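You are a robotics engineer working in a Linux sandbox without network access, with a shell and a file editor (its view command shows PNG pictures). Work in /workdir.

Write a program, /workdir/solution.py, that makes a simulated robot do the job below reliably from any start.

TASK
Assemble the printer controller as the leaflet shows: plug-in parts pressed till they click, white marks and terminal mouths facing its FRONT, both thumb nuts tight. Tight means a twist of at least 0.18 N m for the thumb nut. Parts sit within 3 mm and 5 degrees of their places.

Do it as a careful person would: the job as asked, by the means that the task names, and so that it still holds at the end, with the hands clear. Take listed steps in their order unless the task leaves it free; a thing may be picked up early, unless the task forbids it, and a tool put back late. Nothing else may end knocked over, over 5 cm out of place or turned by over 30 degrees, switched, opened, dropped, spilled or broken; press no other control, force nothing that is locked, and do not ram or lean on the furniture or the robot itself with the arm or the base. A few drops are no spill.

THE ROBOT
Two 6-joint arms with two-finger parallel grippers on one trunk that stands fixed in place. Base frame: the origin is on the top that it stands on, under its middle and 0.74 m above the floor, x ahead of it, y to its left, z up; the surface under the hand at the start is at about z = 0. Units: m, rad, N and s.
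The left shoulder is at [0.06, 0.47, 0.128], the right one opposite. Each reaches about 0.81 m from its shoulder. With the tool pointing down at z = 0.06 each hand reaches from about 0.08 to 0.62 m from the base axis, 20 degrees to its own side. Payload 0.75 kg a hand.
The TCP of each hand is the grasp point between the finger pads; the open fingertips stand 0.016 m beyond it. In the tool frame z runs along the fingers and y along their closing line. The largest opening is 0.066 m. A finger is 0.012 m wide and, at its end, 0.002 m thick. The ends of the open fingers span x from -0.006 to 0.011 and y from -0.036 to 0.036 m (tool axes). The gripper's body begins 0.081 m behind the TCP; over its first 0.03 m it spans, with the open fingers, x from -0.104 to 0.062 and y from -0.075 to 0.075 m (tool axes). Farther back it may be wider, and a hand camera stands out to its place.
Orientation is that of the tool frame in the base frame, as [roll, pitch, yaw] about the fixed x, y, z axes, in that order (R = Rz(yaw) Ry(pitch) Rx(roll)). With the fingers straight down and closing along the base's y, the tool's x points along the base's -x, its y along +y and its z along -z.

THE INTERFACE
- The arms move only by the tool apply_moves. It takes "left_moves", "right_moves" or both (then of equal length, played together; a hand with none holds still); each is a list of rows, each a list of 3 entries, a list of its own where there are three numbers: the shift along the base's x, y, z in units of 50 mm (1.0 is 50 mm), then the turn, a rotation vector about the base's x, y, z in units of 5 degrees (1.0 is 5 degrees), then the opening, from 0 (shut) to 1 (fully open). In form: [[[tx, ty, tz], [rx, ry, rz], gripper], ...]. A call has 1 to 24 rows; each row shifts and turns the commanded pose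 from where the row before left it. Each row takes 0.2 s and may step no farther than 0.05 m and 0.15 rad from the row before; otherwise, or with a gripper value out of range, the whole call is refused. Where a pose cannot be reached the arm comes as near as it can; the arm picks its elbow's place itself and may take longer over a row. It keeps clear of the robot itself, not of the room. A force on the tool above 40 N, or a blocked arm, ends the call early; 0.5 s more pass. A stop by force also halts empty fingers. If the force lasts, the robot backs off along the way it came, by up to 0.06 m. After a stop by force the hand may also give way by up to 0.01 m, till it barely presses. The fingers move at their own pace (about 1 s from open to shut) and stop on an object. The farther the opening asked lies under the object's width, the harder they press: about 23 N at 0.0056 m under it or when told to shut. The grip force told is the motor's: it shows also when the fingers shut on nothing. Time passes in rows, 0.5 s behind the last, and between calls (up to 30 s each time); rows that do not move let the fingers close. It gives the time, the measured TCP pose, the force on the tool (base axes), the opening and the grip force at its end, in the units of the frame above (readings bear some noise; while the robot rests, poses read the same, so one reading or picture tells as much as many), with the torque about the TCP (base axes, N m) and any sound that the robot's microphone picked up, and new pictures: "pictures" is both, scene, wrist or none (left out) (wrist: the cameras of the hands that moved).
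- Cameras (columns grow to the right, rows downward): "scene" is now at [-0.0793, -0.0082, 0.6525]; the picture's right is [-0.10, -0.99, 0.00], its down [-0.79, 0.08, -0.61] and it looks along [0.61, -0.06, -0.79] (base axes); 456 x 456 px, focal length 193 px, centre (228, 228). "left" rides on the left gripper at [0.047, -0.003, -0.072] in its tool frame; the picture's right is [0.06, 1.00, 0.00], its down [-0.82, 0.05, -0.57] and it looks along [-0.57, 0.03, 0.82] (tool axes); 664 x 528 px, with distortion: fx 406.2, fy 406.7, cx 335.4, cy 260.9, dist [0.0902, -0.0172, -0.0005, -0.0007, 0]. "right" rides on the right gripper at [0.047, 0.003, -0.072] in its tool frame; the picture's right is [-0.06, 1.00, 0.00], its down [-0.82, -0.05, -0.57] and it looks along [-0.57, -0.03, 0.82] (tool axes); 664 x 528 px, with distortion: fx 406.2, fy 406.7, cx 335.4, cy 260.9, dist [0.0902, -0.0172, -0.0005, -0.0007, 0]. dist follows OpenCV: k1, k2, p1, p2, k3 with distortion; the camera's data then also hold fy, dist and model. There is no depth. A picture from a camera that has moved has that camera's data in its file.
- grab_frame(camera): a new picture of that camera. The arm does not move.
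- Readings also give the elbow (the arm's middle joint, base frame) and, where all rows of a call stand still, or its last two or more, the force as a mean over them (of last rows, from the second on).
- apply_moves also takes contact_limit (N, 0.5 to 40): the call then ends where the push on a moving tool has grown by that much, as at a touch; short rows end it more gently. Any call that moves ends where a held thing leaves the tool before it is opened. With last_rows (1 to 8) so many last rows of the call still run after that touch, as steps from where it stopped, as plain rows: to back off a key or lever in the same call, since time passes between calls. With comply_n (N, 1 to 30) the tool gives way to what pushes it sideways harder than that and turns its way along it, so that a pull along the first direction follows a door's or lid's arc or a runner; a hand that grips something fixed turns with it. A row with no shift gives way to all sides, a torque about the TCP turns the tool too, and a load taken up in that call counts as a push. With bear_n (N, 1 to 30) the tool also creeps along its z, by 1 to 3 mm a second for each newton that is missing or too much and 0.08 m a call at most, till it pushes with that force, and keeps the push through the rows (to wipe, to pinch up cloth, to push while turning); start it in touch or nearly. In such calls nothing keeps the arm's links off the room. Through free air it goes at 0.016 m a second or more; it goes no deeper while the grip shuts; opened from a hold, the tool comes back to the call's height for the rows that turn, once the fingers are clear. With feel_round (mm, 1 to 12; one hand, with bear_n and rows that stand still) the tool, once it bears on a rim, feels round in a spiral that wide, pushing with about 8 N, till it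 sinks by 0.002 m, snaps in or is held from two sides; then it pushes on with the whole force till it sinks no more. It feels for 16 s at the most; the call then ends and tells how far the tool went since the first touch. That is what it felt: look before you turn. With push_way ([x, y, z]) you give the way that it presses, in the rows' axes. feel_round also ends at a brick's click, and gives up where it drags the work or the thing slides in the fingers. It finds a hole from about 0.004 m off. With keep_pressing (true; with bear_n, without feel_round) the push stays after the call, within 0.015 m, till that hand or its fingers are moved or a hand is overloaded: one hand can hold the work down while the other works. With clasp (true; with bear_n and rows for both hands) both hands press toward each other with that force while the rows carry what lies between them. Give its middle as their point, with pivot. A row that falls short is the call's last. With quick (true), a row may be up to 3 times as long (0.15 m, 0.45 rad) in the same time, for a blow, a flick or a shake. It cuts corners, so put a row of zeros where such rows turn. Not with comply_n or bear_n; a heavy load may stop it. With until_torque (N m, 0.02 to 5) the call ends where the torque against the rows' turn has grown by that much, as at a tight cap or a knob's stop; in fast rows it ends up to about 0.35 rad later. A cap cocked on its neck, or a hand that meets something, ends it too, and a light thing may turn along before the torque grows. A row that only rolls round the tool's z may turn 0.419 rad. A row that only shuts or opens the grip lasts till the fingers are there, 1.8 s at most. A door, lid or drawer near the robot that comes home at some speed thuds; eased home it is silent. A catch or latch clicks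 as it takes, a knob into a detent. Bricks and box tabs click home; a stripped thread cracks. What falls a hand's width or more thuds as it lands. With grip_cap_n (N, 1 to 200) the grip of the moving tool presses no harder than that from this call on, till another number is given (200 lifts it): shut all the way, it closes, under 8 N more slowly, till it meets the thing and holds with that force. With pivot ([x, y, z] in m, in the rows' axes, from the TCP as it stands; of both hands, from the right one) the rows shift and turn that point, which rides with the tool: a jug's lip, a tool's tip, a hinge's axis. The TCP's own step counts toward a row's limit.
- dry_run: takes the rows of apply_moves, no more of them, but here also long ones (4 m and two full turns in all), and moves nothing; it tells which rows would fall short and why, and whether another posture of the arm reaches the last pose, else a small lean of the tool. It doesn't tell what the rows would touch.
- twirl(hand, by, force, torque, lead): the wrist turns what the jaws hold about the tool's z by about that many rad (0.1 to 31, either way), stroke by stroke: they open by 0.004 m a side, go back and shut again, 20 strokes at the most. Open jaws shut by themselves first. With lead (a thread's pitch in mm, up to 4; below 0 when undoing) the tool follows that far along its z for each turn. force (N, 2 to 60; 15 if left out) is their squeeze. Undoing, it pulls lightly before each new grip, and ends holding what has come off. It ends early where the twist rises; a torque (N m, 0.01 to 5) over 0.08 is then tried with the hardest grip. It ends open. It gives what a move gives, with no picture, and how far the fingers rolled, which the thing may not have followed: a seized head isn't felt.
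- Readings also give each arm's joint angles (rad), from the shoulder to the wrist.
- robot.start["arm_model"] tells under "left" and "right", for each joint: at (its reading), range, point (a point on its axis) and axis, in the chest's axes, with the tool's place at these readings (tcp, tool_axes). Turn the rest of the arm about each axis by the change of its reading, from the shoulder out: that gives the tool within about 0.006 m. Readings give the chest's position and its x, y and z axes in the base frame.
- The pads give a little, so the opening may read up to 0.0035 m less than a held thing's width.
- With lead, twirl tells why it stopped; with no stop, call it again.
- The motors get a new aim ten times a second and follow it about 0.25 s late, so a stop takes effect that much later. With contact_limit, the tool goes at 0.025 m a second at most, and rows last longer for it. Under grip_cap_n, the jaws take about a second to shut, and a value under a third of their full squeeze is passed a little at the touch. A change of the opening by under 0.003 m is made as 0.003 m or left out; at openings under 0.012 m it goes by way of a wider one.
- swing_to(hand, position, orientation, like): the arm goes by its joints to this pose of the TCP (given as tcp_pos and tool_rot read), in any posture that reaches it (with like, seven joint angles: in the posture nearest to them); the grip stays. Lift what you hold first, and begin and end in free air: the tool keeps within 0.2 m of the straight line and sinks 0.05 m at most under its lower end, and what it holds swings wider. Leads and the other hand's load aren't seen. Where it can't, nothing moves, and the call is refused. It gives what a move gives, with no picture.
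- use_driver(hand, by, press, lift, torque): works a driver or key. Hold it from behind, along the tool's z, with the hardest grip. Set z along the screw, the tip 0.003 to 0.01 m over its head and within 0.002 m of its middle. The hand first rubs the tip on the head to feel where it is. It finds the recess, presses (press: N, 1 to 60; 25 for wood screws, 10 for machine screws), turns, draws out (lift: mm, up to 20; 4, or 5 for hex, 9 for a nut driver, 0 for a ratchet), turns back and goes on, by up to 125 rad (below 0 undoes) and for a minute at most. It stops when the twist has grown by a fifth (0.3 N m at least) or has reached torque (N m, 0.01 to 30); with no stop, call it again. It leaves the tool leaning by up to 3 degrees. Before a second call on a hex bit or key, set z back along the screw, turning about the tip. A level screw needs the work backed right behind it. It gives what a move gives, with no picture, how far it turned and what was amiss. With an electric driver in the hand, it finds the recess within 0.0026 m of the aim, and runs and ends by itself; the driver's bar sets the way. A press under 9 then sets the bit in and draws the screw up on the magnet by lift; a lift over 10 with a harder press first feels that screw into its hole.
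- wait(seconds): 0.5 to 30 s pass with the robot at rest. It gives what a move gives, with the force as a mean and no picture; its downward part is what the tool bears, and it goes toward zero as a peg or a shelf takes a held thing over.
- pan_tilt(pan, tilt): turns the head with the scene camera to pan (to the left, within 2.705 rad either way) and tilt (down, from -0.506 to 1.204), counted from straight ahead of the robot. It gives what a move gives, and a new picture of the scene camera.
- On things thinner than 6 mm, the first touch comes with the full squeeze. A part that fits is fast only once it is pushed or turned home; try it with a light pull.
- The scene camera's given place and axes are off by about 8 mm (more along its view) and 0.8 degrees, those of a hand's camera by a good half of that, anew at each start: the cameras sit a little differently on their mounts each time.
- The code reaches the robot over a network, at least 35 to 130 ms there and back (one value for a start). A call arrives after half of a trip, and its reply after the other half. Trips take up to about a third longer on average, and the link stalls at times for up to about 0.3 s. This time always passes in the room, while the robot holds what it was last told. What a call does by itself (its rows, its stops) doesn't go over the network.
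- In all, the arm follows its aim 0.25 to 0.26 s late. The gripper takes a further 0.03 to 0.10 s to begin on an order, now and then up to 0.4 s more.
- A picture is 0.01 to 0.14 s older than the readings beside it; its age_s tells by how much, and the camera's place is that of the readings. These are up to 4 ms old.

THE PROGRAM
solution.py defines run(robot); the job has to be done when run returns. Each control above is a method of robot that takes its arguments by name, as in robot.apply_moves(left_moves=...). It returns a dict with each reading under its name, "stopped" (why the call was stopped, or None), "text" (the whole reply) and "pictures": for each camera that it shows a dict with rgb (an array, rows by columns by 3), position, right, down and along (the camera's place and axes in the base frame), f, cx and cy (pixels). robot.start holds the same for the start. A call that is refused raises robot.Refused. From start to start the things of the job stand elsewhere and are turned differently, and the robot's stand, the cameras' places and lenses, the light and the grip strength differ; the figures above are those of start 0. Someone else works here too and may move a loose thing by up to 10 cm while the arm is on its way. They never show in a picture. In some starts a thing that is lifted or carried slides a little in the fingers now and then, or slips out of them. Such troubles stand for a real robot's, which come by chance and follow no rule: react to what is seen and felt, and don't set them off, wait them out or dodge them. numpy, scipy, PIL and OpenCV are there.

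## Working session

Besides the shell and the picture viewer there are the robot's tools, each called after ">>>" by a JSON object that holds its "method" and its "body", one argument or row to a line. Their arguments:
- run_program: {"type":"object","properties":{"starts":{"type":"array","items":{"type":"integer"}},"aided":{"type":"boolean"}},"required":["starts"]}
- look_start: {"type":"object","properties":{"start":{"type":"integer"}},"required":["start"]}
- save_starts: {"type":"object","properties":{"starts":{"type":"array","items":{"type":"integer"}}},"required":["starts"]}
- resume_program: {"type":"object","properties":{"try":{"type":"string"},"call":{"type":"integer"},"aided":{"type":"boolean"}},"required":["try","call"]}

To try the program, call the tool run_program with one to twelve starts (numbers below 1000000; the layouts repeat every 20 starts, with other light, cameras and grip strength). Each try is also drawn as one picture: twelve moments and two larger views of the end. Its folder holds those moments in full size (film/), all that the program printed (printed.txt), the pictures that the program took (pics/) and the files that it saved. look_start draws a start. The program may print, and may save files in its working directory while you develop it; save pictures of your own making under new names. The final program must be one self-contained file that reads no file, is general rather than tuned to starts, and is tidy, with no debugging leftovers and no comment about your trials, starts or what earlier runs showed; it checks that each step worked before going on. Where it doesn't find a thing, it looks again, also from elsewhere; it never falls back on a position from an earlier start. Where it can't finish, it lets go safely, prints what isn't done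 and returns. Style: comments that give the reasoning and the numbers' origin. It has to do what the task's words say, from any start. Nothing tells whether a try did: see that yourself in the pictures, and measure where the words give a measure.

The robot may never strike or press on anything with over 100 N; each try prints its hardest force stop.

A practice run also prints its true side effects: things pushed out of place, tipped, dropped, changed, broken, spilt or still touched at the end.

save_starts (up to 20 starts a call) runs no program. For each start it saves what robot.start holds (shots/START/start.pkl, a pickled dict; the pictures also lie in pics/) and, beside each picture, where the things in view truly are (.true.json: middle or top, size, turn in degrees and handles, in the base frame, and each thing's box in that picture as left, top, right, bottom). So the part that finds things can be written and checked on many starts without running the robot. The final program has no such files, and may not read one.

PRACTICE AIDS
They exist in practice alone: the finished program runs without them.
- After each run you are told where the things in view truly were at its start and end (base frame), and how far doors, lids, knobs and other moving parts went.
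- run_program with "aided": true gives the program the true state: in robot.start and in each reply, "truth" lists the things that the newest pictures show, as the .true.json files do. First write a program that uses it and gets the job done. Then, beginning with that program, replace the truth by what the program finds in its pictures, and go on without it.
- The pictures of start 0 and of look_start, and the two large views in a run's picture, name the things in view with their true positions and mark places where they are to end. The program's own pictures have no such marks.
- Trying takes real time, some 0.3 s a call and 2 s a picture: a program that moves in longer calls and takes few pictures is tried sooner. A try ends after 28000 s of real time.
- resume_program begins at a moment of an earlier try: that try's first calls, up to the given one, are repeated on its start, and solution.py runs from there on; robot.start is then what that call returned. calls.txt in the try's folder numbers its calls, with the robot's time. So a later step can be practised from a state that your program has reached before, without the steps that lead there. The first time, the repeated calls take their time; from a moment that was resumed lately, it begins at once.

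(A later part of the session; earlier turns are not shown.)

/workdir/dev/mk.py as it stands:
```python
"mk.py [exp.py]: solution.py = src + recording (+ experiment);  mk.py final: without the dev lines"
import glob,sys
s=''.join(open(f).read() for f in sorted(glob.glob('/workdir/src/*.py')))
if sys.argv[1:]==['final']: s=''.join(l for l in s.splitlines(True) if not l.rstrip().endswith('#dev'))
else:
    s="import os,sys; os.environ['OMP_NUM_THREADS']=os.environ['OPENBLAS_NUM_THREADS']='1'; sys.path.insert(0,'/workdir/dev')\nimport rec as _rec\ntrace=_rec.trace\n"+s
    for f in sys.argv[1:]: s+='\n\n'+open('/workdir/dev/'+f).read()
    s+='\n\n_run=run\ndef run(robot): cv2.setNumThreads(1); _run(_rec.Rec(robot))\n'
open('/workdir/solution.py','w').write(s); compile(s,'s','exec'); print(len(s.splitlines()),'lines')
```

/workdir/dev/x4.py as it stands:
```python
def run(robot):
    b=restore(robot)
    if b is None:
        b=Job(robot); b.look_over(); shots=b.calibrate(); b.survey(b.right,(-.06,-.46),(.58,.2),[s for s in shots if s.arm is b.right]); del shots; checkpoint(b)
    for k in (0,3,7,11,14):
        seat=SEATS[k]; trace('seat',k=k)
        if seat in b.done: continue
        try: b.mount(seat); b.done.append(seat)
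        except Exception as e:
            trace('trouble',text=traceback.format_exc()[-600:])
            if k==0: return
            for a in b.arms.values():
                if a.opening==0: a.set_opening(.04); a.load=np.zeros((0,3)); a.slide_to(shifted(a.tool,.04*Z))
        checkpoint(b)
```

```bash
cd /workdir && cat src/a_math.py src/b_solid.py src/c_models.py src/d_view.py
```

```text
import copy
import functools

import cv2
import numpy as np
from scipy.optimize import least_squares
from scipy.spatial import ConvexHull, cKDTree
from scipy.spatial.transform import Rotation

MM = 1e-3
DEG = np.pi / 180
X, Y, Z = np.eye(3)


# ------------------------------------------------------------------ poses
# A pose is a 4 x 4 matrix; most helpers also take stacks of them.

def rot(vector):
    vector = np.array(vector, float)
    return Rotation.from_rotvec(vector.reshape(-1, 3)).as_matrix().reshape(vector.shape + (3,))


def rotvec(R):
    return Rotation.from_matrix(np.array(R).reshape(-1, 3, 3)).as_rotvec().reshape(R.shape[:-1])


def about(axis, angle):
    return rot(np.multiply.outer(angle, axis))


def pose(R=np.eye(3), p=(0, 0, 0)):
    T = np.zeros(np.broadcast_shapes(np.shape(R)[:-2], np.shape(p)[:-1]) + (4, 4))
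    T[..., :3, :3], T[..., :3, 3], T[..., 3, 3] = R, p, 1
    return T


def inv(T):
    Rt = np.swapaxes(T[..., :3, :3], -1, -2)
    return pose(Rt, -(Rt @ T[..., :3, 3:])[..., 0])


def app(T, points):
    return np.asarray(points) @ np.swapaxes(T[..., :3, :3], -1, -2) + (
        T[:3, 3] if T.ndim == 2 else T[..., None, :3, 3])


def shifted(T, by):
    return pose(p=by) @ T


def flat(x, y, z, yaw):
    return pose(about(Z, yaw), (x, y, z))


def yaw_of(T):
    return np.arctan2(T[1, 0], T[0, 0])


def norm(v):
    return np.linalg.norm(v, axis=-1)


def unit(v):
    return v / np.maximum(norm(v), 1e-12)[..., None]


def angle(a, b):
    return np.arccos(np.clip(np.sum(unit(a) * unit(b), -1), -1, 1))


def turn_onto(a, b):
    """The smallest rotation that takes direction a to direction b."""
    return rot(unit(np.cross(a, b + 1e-9 * (X + Y))) * angle(a, b)[..., None])


def blend(A, B, shares):
    """Poses on the straight way from A to B."""
    shares = np.asarray(shares, float)[:, None]
    turn = rotvec(B[:3, :3] @ A[:3, :3].T)
    return pose(rot(shares * turn) @ A[:3, :3], A[:3, 3] + shares * (B[:3, 3] - A[:3, 3]))


# ------------------------------------------------------------- kinematics
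# Both arms are the same chain, Rz Ry Ry Rz Ry Rz; lengths and ranges are
# those of robot.start["arm_model"].
SHOULDER = {"left": np.array([.06, .47, .128]), "right": np.array([.06, -.47, .128])}
UPPER_ARM, FOREARM, HAND = np.array([.05955, 0, .3]), .3, .1998
Q_MIN = np.array([-3.054, -1.815, .035, -3.054, -1.832, -3.054])
Q_MAX = np.array([3.054, 1.221, 3.106, 3.054, 2.199, 3.054])
DOWN = about(Y, np.pi)


def chain(side, q):
    """Tool pose, joint axes and a point on each axis."""
    R, axes = np.eye(3), []
    frames = []
    for j, axis in enumerate((Z, Y, Y, Z, Y, Z)):
        R = R @ about(axis, q[..., j])
        frames.append(R)
        axes.append(R @ axis)
    elbow = SHOULDER[side] + frames[1] @ UPPER_ARM
    wrist = elbow + FOREARM * axes[3]
    points = np.broadcast_arrays(SHOULDER[side], SHOULDER[side], elbow, wrist, wrist, wrist)
    return pose(R, wrist + HAND * axes[5]), np.stack(axes, -2), np.stack(points, -2)


def fk(side, q):
    return chain(side, q)[0]


def jacobian(side, q, point=(0, 0, 0)):
    T, axes, points = chain(side, q)
    return np.vstack([np.cross(axes, app(T, point) - points).T, axes.T])


def ik(side, T):
    """Joint angles with the elbow up and the wrist bent down; beyond reach the arm is straight."""
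    w = T[..., :3, 3] - HAND * T[..., :3, 2] - SHOULDER[side]
    upper, crank = norm(UPPER_ARM), np.arctan2(UPPER_ARM[0], UPPER_ARM[2])
    cos = (norm(w) ** 2 - upper ** 2 - FOREARM ** 2) / (2 * upper * FOREARM)
    bend = np.arccos(np.clip(cos, -1, 1))
    q1 = np.arctan2(w[..., 1], w[..., 0])
    lift = np.arctan2(norm(w[..., :2]), w[..., 2]) - np.arctan2(
        FOREARM * np.sin(bend), upper + FOREARM * np.cos(bend))
    W = about(Y, -lift - bend) @ about(Z, -q1) @ T[..., :3, :3]
    return np.stack([q1, lift - crank, bend + crank, np.arctan2(W[..., 1, 2], W[..., 0, 2]),
                     np.arccos(np.clip(W[..., 2, 2], -1, 1)),
                     np.arctan2(W[..., 2, 1], -W[..., 2, 0])], -1)


# ----------------------------------------------------------------- solids
# Every thing is a union of convex pieces, each of one material. Pieces are
# given in mm as a lower and an upper outline, both anticlockwise.
ANY, BLUE, PURPLE, GREEN, RED, BRASS, DARK, WHITE, GREY, HIDDEN = range(10)


def loft(lower, upper, material, smooth=False):
    return np.array(lower, float), np.array(upper, float), material, smooth


def outline(x0, x1, y0, y1, z):
    return [(x0, y0, z), (x1, y0, z), (x1, y1, z), (x0, y1, z)]


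def oblong(x, y, wide, deep, z):
    return outline(x - wide / 2, x + wide / 2, y - deep / 2, y + deep / 2, z)


def block(x, y, wide, deep, z0, z1, material):
    return loft(oblong(x, y, wide, deep, z0), oblong(x, y, wide, deep, z1), material)


def rod(x, y, width, z0, z1, material, top=None, sides=16):
    a = np.arange(sides) * 2 * np.pi / sides
    rings = [np.c_[x + r * np.cos(a), y + r * np.sin(a), np.full(sides, z)]
             for r, z in ((width * .505, z0), ((top or width) * .505, z1))]
    return loft(*rings, material, smooth=sides > 8)


def walls(x, y, wide, deep, thick, z0, z1, material):
    return ([block(x + s * (wide - thick) / 2, y, thick, deep, z0, z1, material) for s in (-1, 1)]
            + [block(x, y + s * (deep - thick) / 2, wide, thick, z0, z1, material) for s in (-1, 1)])


def moved(pieces, T, material=None):
    return [(app(T, lo * MM) / MM, app(T, hi * MM) / MM, m if material is None else material, smooth)
            for lo, hi, m, smooth in pieces]


class Solid:
    """Pieces made ready for ray casting and for comparing their edges with a picture."""

    def __init__(self, pieces, step=1.0):
        self.pieces = pieces
        normals, anchors, materials, ends, sides, soft, rows = [], [], [], [], [], [], []
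        for lo, hi, material, smooth in pieces:
            n, first = len(lo), len(materials)
            k, lo_next, hi_next = first + np.arange(n), np.roll(lo, -1, 0), np.roll(hi, -1, 0)
            up = np.cross(lo[1] - lo[0], lo[2] - lo[1])
            normals += [np.cross(lo_next - lo, hi - lo), [-up, up]]
            anchors += [lo, [lo[0], hi[0]]]
            materials += [material] * (n + 2)
            rows.append(first + np.minimum(np.arange(18), n + 1))
            ends += [np.stack(pair, 1) for pair in ((lo, lo_next), (hi, hi_next), (lo, hi))]
            sides += [np.c_[k, np.full(n, first + n)], np.c_[k, np.full(n, first + n + 1)],
                      np.c_[k, np.roll(k, 1)]]
            soft += [False] * 2 * n + [smooth] * n
        self.normals = unit(np.vstack(normals))
        self.offsets = np.sum(self.normals * np.vstack(anchors), 1) * MM
        self.materials = np.array(materials + [ANY])      # face -1 is the background
        self.faces_of = np.array(rows)
        self.corners = np.vstack([np.vstack(p[:2]) for p in pieces]) * MM
        self.starts = np.cumsum([0] + [2 * len(p[0]) for p in pieces[:-1]])
        self.middle = (self.corners.min(0) + self.corners.max(0)) / 2
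        self.radius = norm(self.corners - self.middle).max()
        ends, sides = np.vstack(ends) * MM, np.vstack(sides)
        along = ends[:, 1] - ends[:, 0]
        counts = np.round(norm(along) / (step * MM)).astype(int) * (self.materials[sides[:, 0]] != HIDDEN)
        self.edge = np.repeat(np.arange(len(ends)), counts)
        self.share = np.concatenate([(np.arange(c) + .5) / max(c, 1) for c in counts])
        self.ends = ends
        self.points = ends[self.edge, 0] + along[self.edge] * self.share[:, None]
        self.tangents = unit(along)[self.edge]
        self.sides, self.soft = sides[self.edge], np.array(soft)[self.edge]

    def gaps(self, M):
        """Below zero for the faces that look toward the camera; M is solid to camera."""
        gap = self.offsets + self.normals @ M[:3, :3].T @ M[:3, 3]
        return np.where(abs(gap) < 1e-7, 1e-7, gap)

    def cast(self, M, rays):
        """Depth and face where each ray (x, y, 1) first meets the solid.

        Along a ray the inverse depth of a plane is linear in x and y; a convex
        piece is entered at its farthest front plane, if no back plane is nearer.
        """
        gap = self.gaps(M)
        planes = (self.normals @ M[:3, :3].T / gap[:, None]).astype(np.float32)
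        corners = app(M, self.corners)
        spread = (corners[:, :2] / np.maximum(corners[:, 2:], 1e-4)).astype(np.float32)
        lo, hi = np.minimum.reduceat(spread, self.starts), np.maximum.reduceat(spread, self.starts)
        x, y = rays[:, 0].astype(np.float32), rays[:, 1].astype(np.float32)
        piece, ray = np.nonzero((x >= lo[:, :1]) & (x <= hi[:, :1]) & (y >= lo[:, 1:]) & (y <= hi[:, 1:]))
        faces = self.faces_of[piece]
        near = planes[faces, 0] * x[ray, None] + planes[faces, 1] * y[ray, None] + planes[faces, 2]
        front = gap[faces] < 0
        entries = np.where(front, near, np.float32(np.inf))
        which, entry = entries.argmin(1), entries.min(1)
        hit = np.flatnonzero((entry > np.where(front, np.float32(0), near).max(1)) & np.isfinite(entry))
        hit = hit[np.argsort(entry[hit])]
        nearness, face = np.full(len(x), 1e-3), np.full(len(x), -1)
        nearness[ray[hit]], face[ray[hit]] = entry[hit], faces[hit, which[hit]]
        return 1 / nearness, face

    def edges(self, view, M):
        """The edge points that show: index, normal in the picture, material on either side."""
        front = (self.gaps(M) < 0)[self.sides]
        i = np.flatnonzero(np.where(self.soft, front[:, 0] != front[:, 1], front.any(1)))
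        P = app(M, self.points[i])
        keep = view.shows(P)
        i, P = i[keep], P[keep]
        px = view.project(P)
        normal = unit(view.project(P + 1e-4 * self.tangents[i] @ M[:3, :3].T) - px)[:, ::-1] * [1, -1]
        depth, face = self.cast(M, view.rays(np.vstack([px, px - normal, px + normal])))
        depth, face = depth.reshape(3, -1), face.reshape(3, -1)[1:]
        material = self.materials[face]
        flush = (np.sum(self.normals[face[0]] * self.normals[face[1]], 1) > .9) & (
            abs(depth[1] - depth[2]) < .012 * depth[1])
        unseen = (material[0] == material[1]) & (flush | (face < 0).all(0)) | (material == HIDDEN).any(0)
        keep = (depth[0] > P[:, 2] - .3 * MM) & ~unseen
        return i[keep], normal[keep], material[:, keep]


# ----------------------------------------------------------------- models
# The sizes (mm) were measured on the parts themselves. Frames: x to the right
# and y to the back as seen from the FRONT, z up.
KIT_TOP = 9 * MM
POCKETS = ([(155 + 46 * k, 30, 23, 25) for k in range(5)] + [(175, -35, 22, 28)]
           + [(x, -35, 9, 21) for x in (250, 305)] + [(165 + 50 * k, -100, 20, 14) for k in range(4)])
KIT = [block(0, 0, 740, 300, -9, 0, GREY), block(-5, -137.5, 110, 15, 0, .05, WHITE)] + [
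    wall for x, y, wide, deep in POCKETS for wall in walls(x, y, wide + .3, deep + .3, 2.3, 0, 9, DARK)]


def chassis(P):
    return ([block(0, 0, 216, 148, 0, P['t'], DARK)] + walls(0, 0, P['w'], P['d'], P['wt'], P['t'], P['h'], DARK)
            + [block(0, k * P['r'], P['rl'], P['rw'], P['t'], P['rh'], DARK) for k in (-1, 0, 1)]
            + [piece for x in (-84, 84) for piece in (
                rod(x, 40, P['hd'], P['t'], P['hh'], BRASS, sides=6), rod(x, 40, P['sd'], P['hh'], P['sh'], GREY))])
PC = dict(t=6, w=200, d=132.3, wt=3.3, h=16.5, r=54.6, rl=186, rw=7.2, rh=13, hd=13.1, hh=13, sd=5.6, sh=64)


def board(P):
    p = [block(0, 0, 192, 124, -2, 0, GREEN)]
    for k in range(5):
        x = (k - 2) * 27
        p += walls(x, 42, P['dw'], P['dd'], P['dt'], 0, P['dh'], DARK) + [block(x, P['my'], P['mw'], P['md'], 0, .05, WHITE)]
    p += walls(-66, -2, P['nw'], P['nd'], P['dt'], 0, P['dh'], DARK) + [block(-66, P['nmy'], P['mw'], P['md'], 0, .05, WHITE)]
    p += walls(46, -2, P['fw'], P['fd'], P['ft'], 0, P['fh'], RED) + walls(74, -2, P['fw'], P['fd'], P['ft'], 0, P['fh'], BLUE)
    for k in range(4):
        p += walls((k - 1.5) * 36, -44, P['tw'], P['td'], P['tt'], 0, P['th'], GREEN)
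    p += [block(P['cx'], P['cy'], P['cw'], P['cw'], 0, P['ch'], DARK)]
    for s in (-1, 1):
        p += [rod(s * 84, 40, P['hd'], 0, .05, GREY), rod(s * 84, P['ky'], P['kd'], 0, P['kh'], DARK)]
    p += [block(0, P['sy'], 8 * P['sp'] + P['st'], P['sd'], 0, P['sb'], GREY)]
    return p + [block((k - 4) * P['sp'], P['sy'], P['st'], P['sd'], P['sb'], P['sh'], GREY) for k in range(9)]
PB = dict(dw=22, dd=23.8, dt=2, dh=7, my=28.3, mw=14.4, md=3.6, nw=20.8, nd=26.8, nmy=-17, fw=8.2, fd=20, ft=1.8, fh=7.5,
 tw=19.2, td=13.1, tt=1.8, th=7.5, cx=-35, cy=-3, cw=14.4, ch=.6, hd=7.3, ky=-44, kd=7, kh=9, sy=-3.1, sp=4.3, st=1.8, sd=17.8, sb=4.6, sh=22)


def bridge(P):
    return [block(0, 0, 192, 44, 0, P['t'], RED), block(0, 0, P['fw'], P['fw'], P['t'], P['fh'], DARK),
            rod(0, 0, P['cd'], P['t'], P['fh'] + .05, GREY)] + [rod(x, 0, P['hd'], 0, P['t'] + .05, GREY) for x in (-84, 84)]
PF = dict(t=4, fw=40, fh=16, cd=13.5, hd=7.5)


def finger_section(z, width):
    """A finger's cross-section at the tool's z: it widens from its tip toward the slide."""
    back = 16 - z
    return outline(-1.6 - .366 * back, 8.5 + .172 * back,
                   width / 2 + .1 * back, width / 2 + 1.5 + .52 * back, z)


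def fingers(width):
    """Both fingers in the tool frame at this opening (mm). Only their ends have clear edges."""
    a = np.arange(16) * np.pi / 8
    ring = np.c_[15.5 + 9.5 * np.cos(a), np.full(16, width / 2), -43 - 9.5 * np.sin(a)]
    one = [loft(finger_section(-24, width), finger_section(16, width), DARK),
           loft(finger_section(-62, width), finger_section(-24, width), HIDDEN),
           loft(ring + [0, 5, 0], ring + [0, 60, 0], HIDDEN, True),
           block(-2, width / 2 + 38, 50, 60, -64, -46, HIDDEN)]
    return one + [(lo[::-1] * [1, -1, 1], hi[::-1] * [1, -1, 1], m, s) for lo, hi, m, s in one]


LEAFLET = moved([block(0, 0, 426, 2, 0, 305, WHITE)], pose(about(X, -29 * DEG)))
CHASSIS, BOARD, BRIDGE = chassis(PC), board(PB), bridge(PF)
HALF_TURN = pose(about(Z, np.pi))
LANDMARKS = {"kit": Solid(KIT, 2.5), "chassis": Solid(CHASSIS, 2.5), "board": Solid(BOARD, 2), "bridge": Solid(BRIDGE, 1.5)}


def driver(P):
    return [block(0, 0, P['pw'], P['pd'], 0, P['z1'], DARK), block(0, 0, P['w'], P['d'], P['z1'], P['z2'], PURPLE),
            block(0, P['my'], P['mw'], P['md'], P['z2'], P['z2'] + .05, WHITE), block(0, P['hy'], 4 * P['fp'] + P['ft'], P['hd'], P['z2'], P['z3'], BLUE)
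            ] + [block(k * P['fp'], P['hy'], P['ft'], P['hd'], P['z3'], P['z4'], BLUE) for k in range(-2, 3)]
PD = dict(pw=17, pd=19, z1=6, w=21.1, d=24.9, z2=7.7, my=-10.3, mw=14.3, md=4, hy=1.4, fp=3.18, ft=1.45, hd=14.7, z3=11, z4=20.3)


def module(P):
    return [block(0, 0, P['pw'], P['pd'], 0, 6, DARK), block(0, 0, P['w'], P['d'], 6, P['z2'], BLUE),
            block(0, P['my'], P['mw'], P['md'], P['z2'], P['z2'] + .05, WHITE), block(0, P['hy'], P['hw'], P['hd'], P['z2'], P['z4'], GREY)]
PN = dict(pw=16, pd=22, w=22, d=28.9, z2=7.7, my=-12.4, mw=14.2, md=4, hy=1.85, hw=17.5, hd=19.8, z4=17.2)


def fuse(P, colour=RED):
    return [block(0, 0, P['t'], P['w'], P['z1'], 19, colour), block(0, 0, P['ct'], P['cw'], P['cz'], P['z1'], colour)] + [
        block(0, y * P['by'], P['bt'], P['bw'], P['z0'], P['z1'], GREY) for y in (-1, 1)]
PU = dict(t=6, w=19, z1=6.4, ct=3, cw=5, cz=2.7, by=5, bt=1.5, bw=4.8, z0=0)


def terminal(P):
    return ([block(0, 0, P['w'], P['d'], P['z1'], 22, GREEN), block(0, P['py'], P['pw'], P['pd'], P['z0'], P['z1'], GREEN)]
            + [piece for s in (-1, 1) for piece in (block(s * P['mx'], -P['d'] / 2, P['mw'], .1, P['m0'], P['m1'], DARK),
                                                   rod(s * P['sx'], P['sy'], P['sd'], 21, 22.05, GREY))])
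PT = dict(w=18, d=13, z1=7, py=0, pw=14, pd=8, z0=0, mx=4.3, mw=5.5, m0=10, m1=17, sx=4.3, sy=0, sd=4.5)


def pillar(P):
    return [rod(0, 0, P['d'], 0, P['h'], WHITE), rod(0, 0, P['hd'], -.05, P['h'] + .05, GREY)]
PP = dict(d=14, h=34, hd=6.6)


def nut(P):
    return [rod(0, 0, P['d'], P['z0'], P['z1'], DARK), rod(0, 0, P['cd'], 0, P['z0'], DARK), rod(0, 0, P['bd'], -.05, P['z1'] + .05, BRASS), rod(0, 0, P['hd'], -.1, P['z1'] + .1, GREY)]
PK = dict(d=25.6, z0=5, z1=15, cd=14, bd=9, hd=6.5)


# --------------------------------------------------------------- pictures

def ramp(value, lo, hi):
    return np.clip((value - lo) / (hi - lo), 0, 1)


def tint_of(colours):
    """Brightness, and the tint as red against green and blue against yellow."""
    r, g, b = np.moveaxis(colours, -1, 0)
    light = (r + g + b) / 3
    return light, np.stack([r - g, b - (r + g) / 2], -1) / (3 * light[..., None] + .12)


def likeness(colours):
    """How well each colour fits each material, from 0 to 1, along a new last axis.

    Colours are in units of the kit board's own colour, which takes out the
    camera's cast and gain. Shading then changes only the brightness, and glare
    or blur only the saturation, so the coloured materials go by their hue.
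    """
    light, shade = tint_of(colours)
    u, v = np.moveaxis(shade, -1, 0)
    strength, hue = np.hypot(u, v), np.arctan2(v, u) / DEG

    def tint(middle, half, least):
        off = abs((hue - middle + 180) % 360 - 180)
        return ramp(strength, .5 * least, 1.4 * least) * ramp(off, half + 7, half - 7)

    plain = ramp(strength, .2, .1)
    nothing = np.zeros_like(light)
    return np.stack([nothing, tint(108, 24, .14), tint(54, 28, .11), tint(205, 38, .1), tint(-33, 18, .26),
                     tint(-64, 14, .22), plain * ramp(light, .75, .35),
                     ramp(strength, .12, .06) * ramp(light, .9, 1.3), ramp(strength, .1, .04), nothing], -1)


class View:
    """An undistorted picture with the camera's pose and the pixels that nothing hides."""
    lens_maps = {}

    def __init__(self, picture, T, white=(160, 160, 160)):
        self.T, self.white = T, np.float32(white)
        self.f = np.array([picture["f"], picture.get("fy", picture["f"])])
        self.c = np.array([picture["cx"], picture["cy"]])
        rgb = np.ascontiguousarray(picture["rgb"][..., :3])
        self.size = np.array(rgb.shape[1::-1])
        lens = (*self.f, *self.c, *picture.get("dist", (0, 0, 0, 0)))
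        if lens not in self.lens_maps:
            K = np.array([[lens[0], 0, lens[2]], [0, lens[1], lens[3]], [0, 0, 1]])
            self.lens_maps[lens] = cv2.initUndistortRectifyMap(
                K, np.array(lens[4:], float), None, K, rgb.shape[1::-1], cv2.CV_32FC2)[0]
        source = self.lens_maps[lens]
        self.rgb = cv2.GaussianBlur(cv2.remap(rgb, source, None, cv2.INTER_CUBIC), (0, 0), .6)
        self.free = self.lit = ((source > 4) & (source < self.size - 5)).all(2).astype(np.uint8)

    def project(self, P):
        return P[..., :2] / np.maximum(P[..., 2:], 1e-4) * self.f + self.c

    def pixels(self, world_points):
        return self.project(app(inv(self.T), world_points))

    def rays(self, px):
        return np.concatenate([(px - self.c) / self.f, np.ones(px.shape[:-1] + (1,))], -1)

    def on_level(self, px, z):
        way = self.rays(px) @ self.T[:3, :3].T
        return self.T[:3, 3] + way * (z - self.T[2, 3]) / np.minimum(way[..., 2:], -.05)

    def is_free(self, px):
        u, v = np.moveaxis(np.clip(px + .5, 0, self.size - 1).astype(int), -1, 0)
        return self.free[v, u] > 0

    def shows(self, P):
        return (P[..., 2] > .015) & self.is_free(self.project(P))

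    def colours(self, px):
        count = px[..., 0].size
        grid = np.resize(np.float32(px).reshape(-1, 2), (count // 1024 + 1, 1024, 2))
        found = cv2.remap(self.rgb, grid, None, cv2.INTER_LINEAR).reshape(-1, 3)[:count]
        return found.reshape(px.shape[:-1] + (3,)) / self.white

    def cover(self, pieces, M, margin=3):
        """Mask of the pixels that these pieces cover, with a margin in pixels."""
        mask = np.zeros_like(self.free)
        for lo, hi, _, _ in pieces:
            P = app(M, np.vstack([lo, hi]) * MM)
            ahead = P[:, 2] > .01
            if ahead.any():
                a, b = P[ahead][:, None], P[~ahead][None]
                cuts = a + (b - a) * ((a[..., 2:] - .01) / (a[..., 2:] - b[..., 2:]))
                px = self.project(np.vstack([P[ahead], cuts.reshape(-1, 3)]))
                cv2.fillConvexPoly(mask, cv2.convexHull(np.int32(np.round(px))), 1)
        return cv2.dilate(mask, cv2.getStructuringElement(cv2.MORPH_ELLIPSE, (2 * margin + 1,) * 2))

    def hide(self, pieces, M, margin=3):
        self.free = self.free & (1 - self.cover(pieces, M, margin))


def seek_edges(view, px, normal, material, reach):
    """How far along its normal each expected edge lies in the picture, and how sure that is.

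    Of the steps in colour within reach, the one is taken whose two sides look
    most like the materials that belong there. Otherwise the close edges of a
    socket's wall or of a fin would all settle on the same strong step.
    """
    steps = np.arange(-reach - 2, reach + 3)
    line = px[:, None] + steps[None, :, None] * normal[:, None]
    colours, rows = view.colours(line), np.arange(len(px))
    fits = likeness(colours)
    first, second = fits[rows, :, material[0]], fits[rows, :, material[1]]
    lead = first - second
    gate = .15 + (lead[:, :-4] + lead[:, 1:-3] - lead[:, 3:-1] - lead[:, 4:]) / 2
    crease = (material[0] == material[1]) & (material[0] != ANY) & (material[0] < DARK)
    gate[crease] = .4 * np.minimum(first[crease, :-4], first[crease, 4:])
    slope = norm(colours[:, 2:] - colours[:, :-2]) / 2
    left, middle, right = slope[:, :-2], slope[:, 1:-1], slope[:, 2:]
    merit = (middle >= left) * (middle > right) * view.is_free(line[:, 2:-2]) * np.sqrt(middle) * gate
    best = (merit * np.exp(-(steps[2:-2] / reach) ** 2)).argmax(1)
    left, middle, right, merit = (a[rows, best] for a in (left, middle, right, merit))
    fine = np.clip(.5 * (left - right) / np.minimum(left - 2 * middle + right, -1e-6), -.5, .5)
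    return best - reach + fine, ramp(middle, .015, .06) * ramp(merit, 0, .1)


def nudge(T, step, pivot):
    """T shifted by step[:3] and turned by step[3:] about the pivot."""
    R = rot(step[3:])
    return pose(R, pivot - R @ pivot + step[:3]) @ T


def gap_between(T, T0, pivot):
    """The step that nudges T0 into T."""
    D = T @ inv(T0)
    return np.concatenate([(D[..., :3, :3] @ pivot[..., None])[..., 0] + D[..., :3, 3] - pivot,
                           rotvec(D[..., :3, :3])], -1)


class Fit:
    """The pose at which a solid's edges lie on those of one or more pictures.

    leeway tells how far (m, rad) it may well be from the first guess; it holds
    the pose in the ways that the pictures leave open. T is the result, agreed
    the share of edge points found within a pixel and count their number, and
    firmness the information on a nudge about pivot.
    """

    def __init__(self, solid, views, T, reaches=(6, 4, 3, 2), leeway=(.01, .3), pivot=None):
        self.T, self.agreed, self.count = T, 0., 0
        self.pivot = app(T, solid.middle) if pivot is None else pivot
        self.firmness = np.zeros((6, 6))
        hold = np.repeat(leeway, 6 // len(leeway)) ** -2.
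        for reach in reaches:
            found = [self.match(solid, view, reach) for view in views]
            found = [f for f in found if f is not None]
            if not found:
                return
            for scale in (.5, .33, .25):
                misses, J, sure = (np.concatenate(a) for a in zip(*(self.misses(*f[:-1]) for f in found)))
                # Neighbouring points share their errors: each counts like a miss of 2 pixels.
                weight = sure / (1 + (misses / max(.7, scale * reach)) ** 2) ** 2 / 4
                self.firmness = J.T @ (J * weight[:, None])
                pull = J.T @ (weight * misses) - hold * gap_between(self.T, T, self.pivot)
                self.T = nudge(self.T, np.linalg.solve(self.firmness + np.diag(hold), pull), self.pivot)
            # A crease within one material may well be too faint to see; it counts only where it shows.
            due = (sure > .2) | np.concatenate([f[-1] for f in found])
            self.count = due.sum()
            self.agreed = np.sum((abs(misses) < 1) & (sure > .2)) / max(self.count, 1)

    @property
    def merit(self):
        return self.count * (2 * self.agreed - 1)

    def match(self, solid, view, reach):
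        M = inv(view.T) @ self.T
        i, normal, material = solid.edges(view, M)
        if len(i) < 8:
            return None
        px = view.project(app(M, solid.points[i]))
        off, sure = seek_edges(view, px, normal, material, reach)
        return view, solid.points[i], normal, px + off[:, None] * normal, sure, material[0] != material[1]

    def misses(self, view, points, normal, target, sure):
        world = app(self.T, points)
        P = app(inv(view.T), world)
        slope = normal * view.f / P[:, 2:]
        slope = np.c_[slope, -np.sum(slope * P[:, :2], 1) / P[:, 2]] @ view.T[:3, :3].T
        return (np.sum((target - view.project(P)) * normal, 1),
                np.c_[slope, np.cross(world - self.pivot, slope)], sure)


def grid(*axes):
    return np.stack(np.meshgrid(*axes, indexing="ij"), -1).reshape(-1, len(axes))


def best_changes(view, things, changes, count=1):
    """Of many changes to the camera frame, those under which the things' colours fall into place.

    things are pairs of a solid and its pose. The test is a coarse one, made a
    few pixels to either side of each edge, to bring Fit within its reach.
    """
    points, normals, materials = [], [], []
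    for solid, T in things:
        M = inv(view.T) @ T
        i, normal, material = solid.edges(view, M)
        keep = material[0] != material[1]
        points.append(app(M, solid.points[i[keep]]))
        normals.append(normal[keep])
        materials.append(material.T[keep])
    points, normals, materials = np.vstack(points), np.vstack(normals), np.vstack(materials)
    if len(points) < 20:
        return []
    few = np.linspace(0, len(points) - 1, min(len(points), 250)).astype(int)
    points, normals, (a, b) = points[few], normals[few], materials[few].T
    fits = likeness(cv2.GaussianBlur(view.rgb, (0, 0), 1.5)[::2, ::2] / view.white) * view.free[::2, ::2, None]
    scores = []
    for some in np.array_split(changes, len(changes) // 1000 + 1):
        px, score = view.project(app(some, points)), 0
        for side in (-1, 1):
            u, v = np.moveaxis(np.clip(px + 3 * side * normals, 0, view.size - 1).astype(int) // 2, -1, 0)
            score = score + side * (fits[v, u, b] - fits[v, u, a]).mean(1)
        scores.append(score)
    scores, best = np.concatenate(scores), []
    probe = view.project(app(changes, points[::50]))
    for _ in range(count):
        k = scores.argmax()
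        best.append(changes[k])
        scores[norm(probe - probe[k]).max(1) < 15] = -9
    return best
```

```bash
cd /workdir && cat src/g_room.py src/h_arm.py src/k_bench.py && python dev/mk.py ck.py x4.py
```

```text
# -------------------------------------------------------------- obstacles

def skin(pieces, step):
    """Points (m) about step mm apart along the pieces' edges and over their faces."""
    points = []
    for lo, hi, _, _ in pieces:
        for share in np.linspace(0, 1, int(norm(hi - lo).max() / step) + 2):
            ring = lo + share * (hi - lo)
            rings = [ring]
            if share in (0, 1):
                middle = ring.mean(0)
                rings = [middle + s * (ring - middle)
                         for s in np.linspace(1, 0, int(np.ptp(ring, axis=0)[:2].min() / 2 / step) + 1, endpoint=False)]
            for ring in rings:
                for a, b in zip(ring, np.roll(ring, -1, 0)):
                    points.append(np.linspace(a, b, int(norm(b - a) / step) + 1, endpoint=False))
    return np.vstack(points) * MM


FINGER_SKIN = np.vstack([
    skin([loft(finger_section(0, 0), finger_section(16, 0), DARK)], 3),
    skin([loft(finger_section(-30, 0), finger_section(-3, 0), DARK)], 6),
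    skin([loft(outline(-30, 28, 5, 30, -62), outline(-19, 27, 4, 28, -33), DARK)], 9)])
# The slide, the camera, the block opposite it and the wrist.
PALM_SKIN = skin([block(-3.5, 0, 63, 150, -95, -62, DARK), block(45, 0, 34, 30, -92, -68, DARK),
                  block(-76, 0, 82, 52, -135, -88, DARK), rod(0, 0, 84, -235, -95, DARK, sides=8)], 18)


def hand_skin(width):
    finger = FINGER_SKIN + [0, width / 2, 0]
    return np.vstack([finger, finger * [1, -1, 1], PALM_SKIN])


# The head's pole and the arms' feet and first links.
ROBOT = [rod(0, 0, 70, 0, 700, DARK), rod(0, 0, 110, 0, 40, DARK)] + [
    piece for y in (-470, 470) for piece in (rod(60, y, 245, 0, 25, DARK), rod(60, y, 150, 0, 190, DARK))]


class Room:
    """A map of how high things stand, in cells of 1 mm, to keep the hands clear of them."""
    CORNER, SHAPE = np.array([-.2, -.7]), (1050, 1400)
    MARGINS = (1, 2, 4, 8, 16, 32)      # mm

    def __init__(self, things, base=None):
        self.heights = np.zeros(self.SHAPE, np.float32) if base is None else base.heights.copy()
        self.grown = {}
        for pieces, T in things:
            for lo, hi, _, _ in pieces:
                lo, hi = app(T, lo * MM), app(T, hi * MM)
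                # A long slanting piece is drawn in slices, lest all of it count as high as its top.
                slices = np.linspace(0, 1, int(norm((hi - lo).mean(0)[:2]) / .004) + 2)
                for a, b in zip(slices, slices[1:]):
                    self.draw(np.vstack([lo + a * (hi - lo), lo + b * (hi - lo)]))

    def draw(self, corners):
        cells = (corners[:, :2] - self.CORNER) / MM
        first = np.maximum(cells.min(0).astype(int), 0)
        last = np.maximum(cells.max(0).astype(int) + 2, 0)
        patch = self.heights[first[0]:last[0], first[1]:last[1]]
        if patch.size:
            mask = np.zeros(patch.shape, np.uint8)
            cv2.fillConvexPoly(mask, cv2.convexHull(np.int32(np.round(cells - first)[:, ::-1])), 1)
            np.maximum(patch, mask * np.float32(corners[:, 2].max()), out=patch)

    def height(self, points, margin=0):
        """The highest top within margin mm of each point."""
        if margin not in self.grown:
            shape = cv2.MORPH_ELLIPSE if margin < 10 else cv2.MORPH_RECT
            self.grown[margin] = cv2.dilate(self.heights, cv2.getStructuringElement(shape, (2 * margin + 1,) * 2))
        cells = np.clip((points[..., :2] - self.CORNER) / MM + .5, 0, np.array(self.SHAPE) - 1).astype(int)
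        return self.grown[margin][cells[..., 0], cells[..., 1]]

    def clear(self, points, margin, above=None):
        """Whether all points of each set keep margin mm beside things and above mm over them."""
        return (points[..., 2] - self.height(points, margin)).min(-1) >= (margin if above is None else above) * MM

    def in_sight(self, eyes, points):
        """Whether nothing stands between each eye and each point, the last 15 mm left out."""
        way = unit(eyes[:, None] - points)
        steps = np.array([.015, .022, .03, .04, .05, .065, .08, .1])[:, None]
        line = points[:, None] + way[:, :, None] * steps
        return (line[..., 2] > self.height(line)).all(-1)


# ------------------------------------------------------------------- arms

class Trouble(Exception):
    """A step did not work; it may be tried again."""


def read_pose(reply, side):
    return pose(Rotation.from_euler("xyz", reply[side + "_tool_rot"]).as_matrix(), reply[side + "_tcp_pos"])


def read_joints(reply, side):
    """The joint angles that fit both the angles read (to 0.5 mrad) and the pose read (0.07 mm, 0.8 mrad)."""
    mirror = [-1, 1, 1, -1, 1, -1] if side == "left" else 1
    q, T = np.delete(reply[side + "_joint angles"], 2) * mirror, read_pose(reply, side)
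    trust = np.repeat([.5 / .07, .5 / .8], 3)
    J, now = jacobian(side, q) * trust[:, None], fk(side, q)
    return q + np.linalg.solve(J.T @ J + np.eye(6), J.T @ (gap_between(T, now, now[:3, 3]) * trust))


def usable(q, spare=0.):
    """Within the joints' ranges and away from the straight elbow and the straight wrist."""
    low, high = Q_MIN + .08 + spare, Q_MAX - .08 - spare
    low[2], low[3], high[3], low[4] = .5 + spare, -1.9, 1.9, .3 + spare
    return ((q > low) & (q < high)).all(-1)


class Arm(Kinematics):
    """One arm, moved joint by joint.

    Each joint is a spring with friction: it stays where it is until its command
    leads it by more than its band. So the commands run one band ahead of the
    wanted path, and slack tracks how far each command now leads its joint.
    """
    FINE = .0007        # rad; smaller corrections are lost in the readings' rounding
    OPEN = .066

    def __init__(self, robot, side):
        super().__init__(side, inv(read_pose(robot.start, side)) @ given_pose(robot.start["pictures"][side]))
        self.robot, self.slack = robot, np.zeros(6)
        self.opening, self.load, self.shot = self.OPEN, np.zeros((0, 3)), None
        self.note(robot.start)

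    def note(self, reply):
        self.reply, self.q = reply, read_joints(reply, self.side)
        self.width = reply[self.side + "_grip_width"]
        return reply

    @property
    def tool(self):
        return self.tool_at(self.q)

    def skin(self):
        """Points on the hand and on what it holds, in the tool frame."""
        return np.vstack([hand_skin(max(self.width, self.opening)), self.load])

    def send(self, aims, rest=0, **options):
        """Command these joint angles, one a row; rest rows stand still after them."""
        poses = [fk(self.side, self.q + self.slack)]
        for T in fk(self.side, np.array(aims)):
            gap = gap_between(T, poses[-1], poses[-1][:3, 3])
            parts = int(max(norm(gap[:3]) / .048, norm(gap[3:]) / .145)) + 1
            poses += list(blend(poses[-1], T, np.arange(1, parts + 1) / parts))
        poses += poses[-1:] * rest
        rows = [[((B[:3, 3] - A[:3, 3]) / .05).tolist(), (rotvec(B[:3, :3] @ A[:3, :3].T) / (5 * DEG)).tolist(),
                 float(self.opening / self.OPEN)] for A, B in zip(poses, poses[1:])]
        calls = np.array_split(np.arange(len(rows)), (len(rows) - 1) // 24 + 1)
        for call in calls:
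            self.note(self.robot.apply_moves(**{self.side + "_moves": [rows[k] for k in call]}, **options))
            self.slack = aims[-1] - self.q
            trace("send", side=self.side, aim=aims[-1], q=self.q, reply=self.reply["text"], stopped=self.reply["stopped"])  #dev
            if self.reply["stopped"]:
                self.slack = np.zeros(6)
                break
        return self.reply

    @property
    def band(self):
        """As measured with slow ramps; the shoulder's grows with the load on it."""
        out = norm((self.tool[:3, 3] - SHOULDER[self.side])[:2])
        return np.array([1.8, 20 * out, 4.5, 1.2, 1.5, 2.5]) * .9e-3

    def follow(self, path, rest=1):
        """Go along a path of joint angles through free air."""
        aims, lead, before, last = [], self.slack, self.q, self.q
        for q in path:
            # Full lead is given to a joint that is to move by more than its jitter.
            moving = ramp(abs(q - last), .0004, .0016)
            lead = lead + moving * (np.sign(q - last) * self.band - lead)
            last = np.where(moving > 0, q, last)
            aims.append(q + lead)
        if self.send(aims, rest)["stopped"]:
            raise Trouble(f"the {self.side} arm was stopped: {self.reply['stopped']}")
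        # A joint that has just slid lies at the edge of its band, whatever was reckoned.
        slid = abs(self.q - before)
        self.slack += (lead - self.slack) * (.5 * ramp(slid, .001, .003) + .3 * ramp(slid, .01, .05))
        self.slack = np.clip(self.slack, -self.band, self.band)

    def line_to(self, T, pace=.012):
        """Joint angles along the straight way to a tool pose, pace m to a row and slowing at the end."""
        gap = gap_between(T, self.tool, self.tool[:3, 3])
        rows = int(max(norm(gap[:3]) / pace, norm(gap[3:]) / (8 * pace)) * 1.3) + 1
        return self.joints_for(blend(self.tool, T, np.sin(np.arange(1, rows + 1) / rows * np.pi / 2)))

    def slide_to(self, T, pace=.012, rest=1):
        self.follow(self.line_to(T, pace), rest)

    def settle(self, T, point=.012 * Z, side=.8 * MM, up=1.2 * MM, tries=8):
        """Correct the joints until a point of the tool is where T has it, within so much sideways and up or down."""
        trust = .003 / np.array([.1 * MM, .1 * MM, .4 * MM, .005, .005, .005])
        for left in range(tries, -1, -1):
            gap = gap_between(T, self.tool, app(self.tool, point))
            trace("settle", miss=gap, t=self.reply["clock"])  #dev
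            if not left or (norm(gap[:2]) < side and abs(gap[2]) < up and norm(gap[3:]) < DEG):
                return gap[:3]
            J = jacobian(self.side, self.q + self.errors[:6], point) * trust[:, None]
            self.follow([self.q + .6 * np.linalg.solve(J.T @ J + np.eye(6), J.T @ (gap * trust))])

    def bear(self, force, rows=5, **options):
        """Press straight down with this force; the robot does the moving."""
        self.send([self.q + self.slack] * rows, bear_n=force, push_way=[0, 0, -1], **options)
        self.slack = np.zeros(6)
        return self.reply

    def set_opening(self, opening, **options):
        self.opening = min(opening, self.OPEN)
        return self.send([self.q + self.slack], **options)

    def look(self):
        reply = self.send([self.q + self.slack], pictures="wrist")
        self.shot = Shot(self, reply["pictures"][self.side], self.q, self.width)
        return self.shot

    def route(self, room, goal, margin=16):
        """A clear path to these joint angles: the straight one, arched over things as far as needed."""
        skin = self.skin()
        ends = self.tool_at(np.array([self.q, goal]))
        way = self.tool_at(np.linspace(self.q, goal, 12))
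        turn = norm(rotvec(way[1:, :3, :3] @ inv(way[:-1])[:, :3, :3])).sum()
        length = norm(np.diff(way[:, :3, 3], axis=0)).sum()
        for arch in (0, .08, .16, .25, .4, .6):
            rows = int(max((length + arch) / .03, turn / .11)) + 3
            t = np.linspace(0, 1, 3 * rows + 1)[1:, None]
            t = np.clip(t - np.sin(2 * np.pi * t) / (4 * np.pi), 0, 1)      # gentle start and stop
            lift = np.minimum(1, 2.5 * np.sin(np.pi * t)) * arch
            across = np.clip((t - .5) * (1 + .4 * (arch > 0)) + .5, 0, 1)
            path = self.q + across * (goal - self.q) + lift * [0, -1, 0, 0, 1, 0]
            path[:, 4] = np.minimum(path[:, 4], Q_MAX[4] - .08)
            tools = self.tool_at(path)
            # Close to either end the hand may be as near to things as it is there.
            away = np.min([norm(tools[:, :3, 3] - end[:3, 3]) for end in ends], 0) / MM
            allowed = np.clip(2 ** np.floor(np.log2(away / 2 + 1)), 1, margin).astype(int)
            if all(room.clear(app(tools[allowed == m], skin), m).all() for m in set(allowed.tolist())):
                return path[2::3]
        return None

    def travel(self, room, goal, margin=16):
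        path = self.route(room, goal, margin)
        if path is None:
            raise Trouble(f"no clear way for the {self.side} arm")
        self.follow(path)

    def viewpoints(self, room, targets, distance, margin=16, seed=0):
        """Reachable, clear joint angles that show each target beyond the fingertips, and their cameras."""
        rng, n = np.random.default_rng(seed), len(targets)
        R = (about(Z, rng.uniform(-np.pi, np.pi, n)) @ about(X, rng.uniform(-20, 20, n) * DEG)
             @ about(Y, rng.uniform(-15, 35, n) * DEG) @ DOWN)
        ahead = app(self.mount, distance * unit(np.array([0, -.25, 1])))
        q = self.joints_for(pose(R, targets - R @ ahead))
        q = q[usable(q, .05)]
        q = q[room.clear(app(self.tool_at(q), self.skin()[::3]), margin, 1.5 * margin)]
        return q, self.camera_at(q)

    def effort(self, q):
        return abs((q - self.q) * [1.5, 1.5, 1, .7, .7, .5]).max(-1)


# ------------------------------------------------------------------ bench

class Bench:
    """What is known of the table: the arms' errors, the large things and the small parts."""
    PARKED = {side: ik(side, pose(DOWN, (.3, SHOULDER[side][1], .25))) for side in SHOULDER}

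    def __init__(self, robot):
        self.robot = robot
        self.arms = {side: Arm(robot, side) for side in SHOULDER}
        self.left, self.right = self.arms.values()
        self.places, self.parts, self.leaflet = {}, [], None
        self.mounted, self.glances = [], 0      # pairs of a kind and its pose on the chassis

    def things(self, without=()):
        things = [(ROBOT, np.eye(4)), (LEAFLET, self.leaflet)]
        things += [(LANDMARKS[name].pieces, T) for name, T in self.places.items() if name not in without]
        things += [(kind.pieces, self.places["chassis"] @ T) for kind, T in self.mounted]
        return things + [(part.kind.pieces, part.T) for part in self.parts if part not in without]

    def room(self, without=()):
        return Room(self.things(without))

    def park(self, arm):
        if abs(arm.q - self.PARKED[arm.side]).max() > .1:
            arm.travel(self.room(), self.PARKED[arm.side])

    def make_way_for(self, arm):
        self.park(self.left if arm is self.right else self.right)

    def look_over(self):
        """With the arms out of the way, find the large things from the head."""
        unknown = Room([(ROBOT, np.eye(4)), ([block(350, 0, 500, 900, 0, 80, DARK)], np.eye(4))])
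        for arm in self.arms.values():
            arm.travel(unknown, self.PARKED[arm.side])
        for pan, tilt in ((0, 1.05), (0, .9), (.2, 1.15), (-.2, 1.15)):
            self.robot.pan_tilt(pan=pan, tilt=tilt)
            self.robot.wait(seconds=.5)
            found = overview(self.robot.grab_frame(camera="scene")["pictures"]["scene"])
            if found:
                view, self.places = found
                self.leaflet = find_leaflet(view, self.places["kit"]).T
                return
        raise Trouble("the kit is not in sight")

    def varied_shots(self, arm, targets, count):
        """Pictures of these places from postures as unlike each other as can be."""
        room = self.room()
        q, _ = arm.viewpoints(room, np.repeat(targets, 400, 0), .25, 32)
        q = q[abs(q[:, 5]) < 2]
        weighed, chosen = q * [4, 3, 2, 1.5, 2, 1], [arm.effort(q).argmin()]
        while len(chosen) < count:
            chosen.append(norm(weighed[:, None] - weighed[chosen]).min(1).argmax())
        shots, q = [], list(q[chosen])
        while q:
            arm.travel(room, q.pop(arm.effort(np.array(q)).argmin()), 32)
            shots.append(arm.look())
        return shots

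    def bare_points(self):
        """Points of the kit board on which none of the large things stands."""
        points = app(self.places["kit"], grid(np.arange(-.35, .351, .01), np.arange(-.13, .131, .01), [0]))
        return points[self.room().height(points, 16) < KIT_TOP + MM]

    def calibrate(self):
        """Let each hand camera look at the large things, and so find their places and the arms' errors."""
        arms, rough, bare = list(self.arms.values()), dict(self.places), self.bare_points()
        kit = rough["kit"]
        middle, shots, sightings = self.places["chassis"][:3, 3], [], []
        for arm, side in ((self.left, -1), (self.right, 1)):
            targets = np.vstack([app(self.places["kit"], [(side * x, y, 0) for x in (.2, .28) for y in (-.06, .04)]), middle])
            own = self.varied_shots(arm, targets, 8)
            if arm is self.left:
                self.park(arm)
            seen = [(shot, app(inv(shot.T), bare)) for shot in own]
            arm.white = arm.white * bare_colour(np.vstack([s.colours(s.project(P[s.shows(P)])) for s, P in seen]))
            sightings += sight_fingers([shot.refresh() for shot in own])
            shots += own
        known, votes = list(sightings), dict.fromkeys(self.places, 0)
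        adjust(arms, self.places, rough, sightings)
        for shot in shots:
            unsure = len({id(s.q) for s in sightings if s.arm is shot.arm}) < 4
            sightings += sight_landmarks(shot.refresh(), self.places, votes, unsure)
            for name in [name for name in votes if votes[name] < 0]:
                votes[name], rough[name] = -votes[name], rough[name] @ HALF_TURN
                for s in sightings:
                    s.M = s.M @ HALF_TURN if s.name == name else s.M
            adjust(arms, self.places, rough, sightings)
        # Now that the arms are known, every match starts close to the truth.
        sightings = known + [s for shot in shots for s in sight_landmarks(shot.refresh(), self.places, votes, False)]
        misses = norm(adjust(arms, self.places, rough, sightings))
        self.leaflet = self.places["kit"] @ (HALF_TURN if rough["kit"][:3, 0] @ kit[:3, 0] < 0 else np.eye(4)) @ inv(kit) @ self.leaflet
        trace("calibrated", arms={a.side: (a.given_mount, a.errors, a.white) for a in arms}, places=dict(self.places), leaflet=self.leaflet, misses=misses, votes=votes, names=[(s.arm.side, s.name) for s in sightings])  #dev
        return [shot.refresh() for shot in shots]

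    def take_stock(self, shots, points):
        """Put the small parts that these pictures show at these points in the place of those known there."""
        tree = cKDTree(points[:, :2])
        self.parts = [part for part in self.parts if tree.query(part.middle[:2])[0] > 3 * MM]
        things = [(KIT[1:] if pieces is KIT else pieces, T) for pieces, T in self.things()]
        evidence = [Evidence(shot, things) for shot in shots]
        found = find_parts(evidence, self.room(self.parts), points, KINDS)
        self.parts += [part for part in found if all(norm(part.middle - old.middle) > .009 for old in self.parts)]
        trace("stock", parts=[(p.kind.name, p.T, p.worth, p.agreed, p.lead) for p in found], shots=len(shots))  #dev

    def survey(self, arm, lower, upper, shots=()):
        """Look at every point of this stretch of table from two sides, and find the parts there."""
        self.make_way_for(arm)
        self.glances += 1
        room, rng, shots = self.room(), np.random.default_rng(self.glances), list(shots)
        points = grid(*(np.arange(a, b, .02) for a, b in zip(lower, upper)), [.015])
        points = points[room.height(points) < .012]
        arm.set_opening(arm.OPEN)
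        q, cameras = arm.viewpoints(room, rng.choice(points, 1500), .23, 32, self.glances)
        cameras = np.vstack([np.reshape([shot.T for shot in shots], (-1, 4, 4)), cameras])
        P, eyes = app(inv(cameras), points), cameras[:, :3, 3]
        sees = (shots or [arm.look()])[0].shows(P) & (norm(P) < .3) & room.in_sight(eyes, points)
        ways, first, count = unit(eyes[:, None] - points), np.zeros_like(points), np.zeros(len(points))
        chosen = []
        for k in range(len(shots) + 25):
            news = sees & (count < 2) & (np.sum(ways * first, -1) < np.cos(15 * DEG))
            if k >= len(shots):
                k = news.sum(1).argmax()
                if news[k].sum() < 3:
                    break
                chosen.append(q[k - len(shots)])
            first[news[k]] = ways[k, news[k]]
            count += news[k]
        while chosen:
            arm.travel(room, chosen.pop(arm.effort(np.array(chosen)).argmin()), 32)
            shots.append(arm.look())
        self.take_stock(shots, grid(*(np.arange(a, b, .003) for a, b in zip(lower, upper)), [0]))

    def close_shots(self, point, count=3, distance=.14):
        """Pictures of this point from near by and from sides well apart."""
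        self.glances += 1
        room, options = self.room(), []
        for arm in self.arms.values():
            arm.opening = arm.OPEN
            q, cameras = arm.viewpoints(room, np.tile(point, (1500, 1)), distance, 16, self.glances)
            free = room.in_sight(cameras[:, :3, 3], point[None])[:, 0]
            out = abs(arm.q - self.PARKED[arm.side]).max() > .1
            options.append((min(free.sum(), 300) * (2.5 if out else 1), arm.side, q[free], unit(cameras[free, :3, 3] - point)))
        _, side, q, ways = max(options, key=lambda option: option[:2])
        if not len(q):
            if distance > .25:
                raise Trouble("no way to look at a place")
            return self.close_shots(point, count, distance + .04)
        arm, shots, apart = self.arms[side], [], np.full(len(q), 40 * DEG)
        self.make_way_for(arm)
        for _ in range(count):
            k = (apart - .15 * arm.effort(q) - ramp(angle(ways, Z), 35 * DEG, 80 * DEG)).argmax()
            arm.travel(room, q[k])
            shots.append(arm.look())
            apart = np.minimum(apart, angle(ways, ways[k]))
        return shots

    def inspect(self, point, radius=.04):
        points = grid(*[np.arange(-radius, radius, .003)] * 2, [0])
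        self.take_stock(self.close_shots(point), points[norm(points) < radius] + point * [1, 1, 0])

    def spots(self):
        """Free, level places to set a part down at: one that both arms reach, and one for each alone."""
        room = self.room()
        points = grid(np.arange(.12, .5, .01), np.arange(-.35, .351, .01), [0])
        points[:, 2] = room.height(points)
        ring = grid(*[np.arange(-.02, .021, .01)] * 2, [0])
        level = (room.height(points[:, None] + ring).min(1) > points[:, 2] - MM) & (points[:, 2] < KIT_TOP + MM)
        points = points[level & (room.height(points, 32) < points[:, 2] + MM)]
        crowded = .05 * (room.height(points, 50) > points[:, 2] + .012)
        return [points[(norm(points[:, :2] - near) + crowded).argmin()] for near in ((.24, 0), (.3, -.2), (.3, .2))]
1868 lines
```

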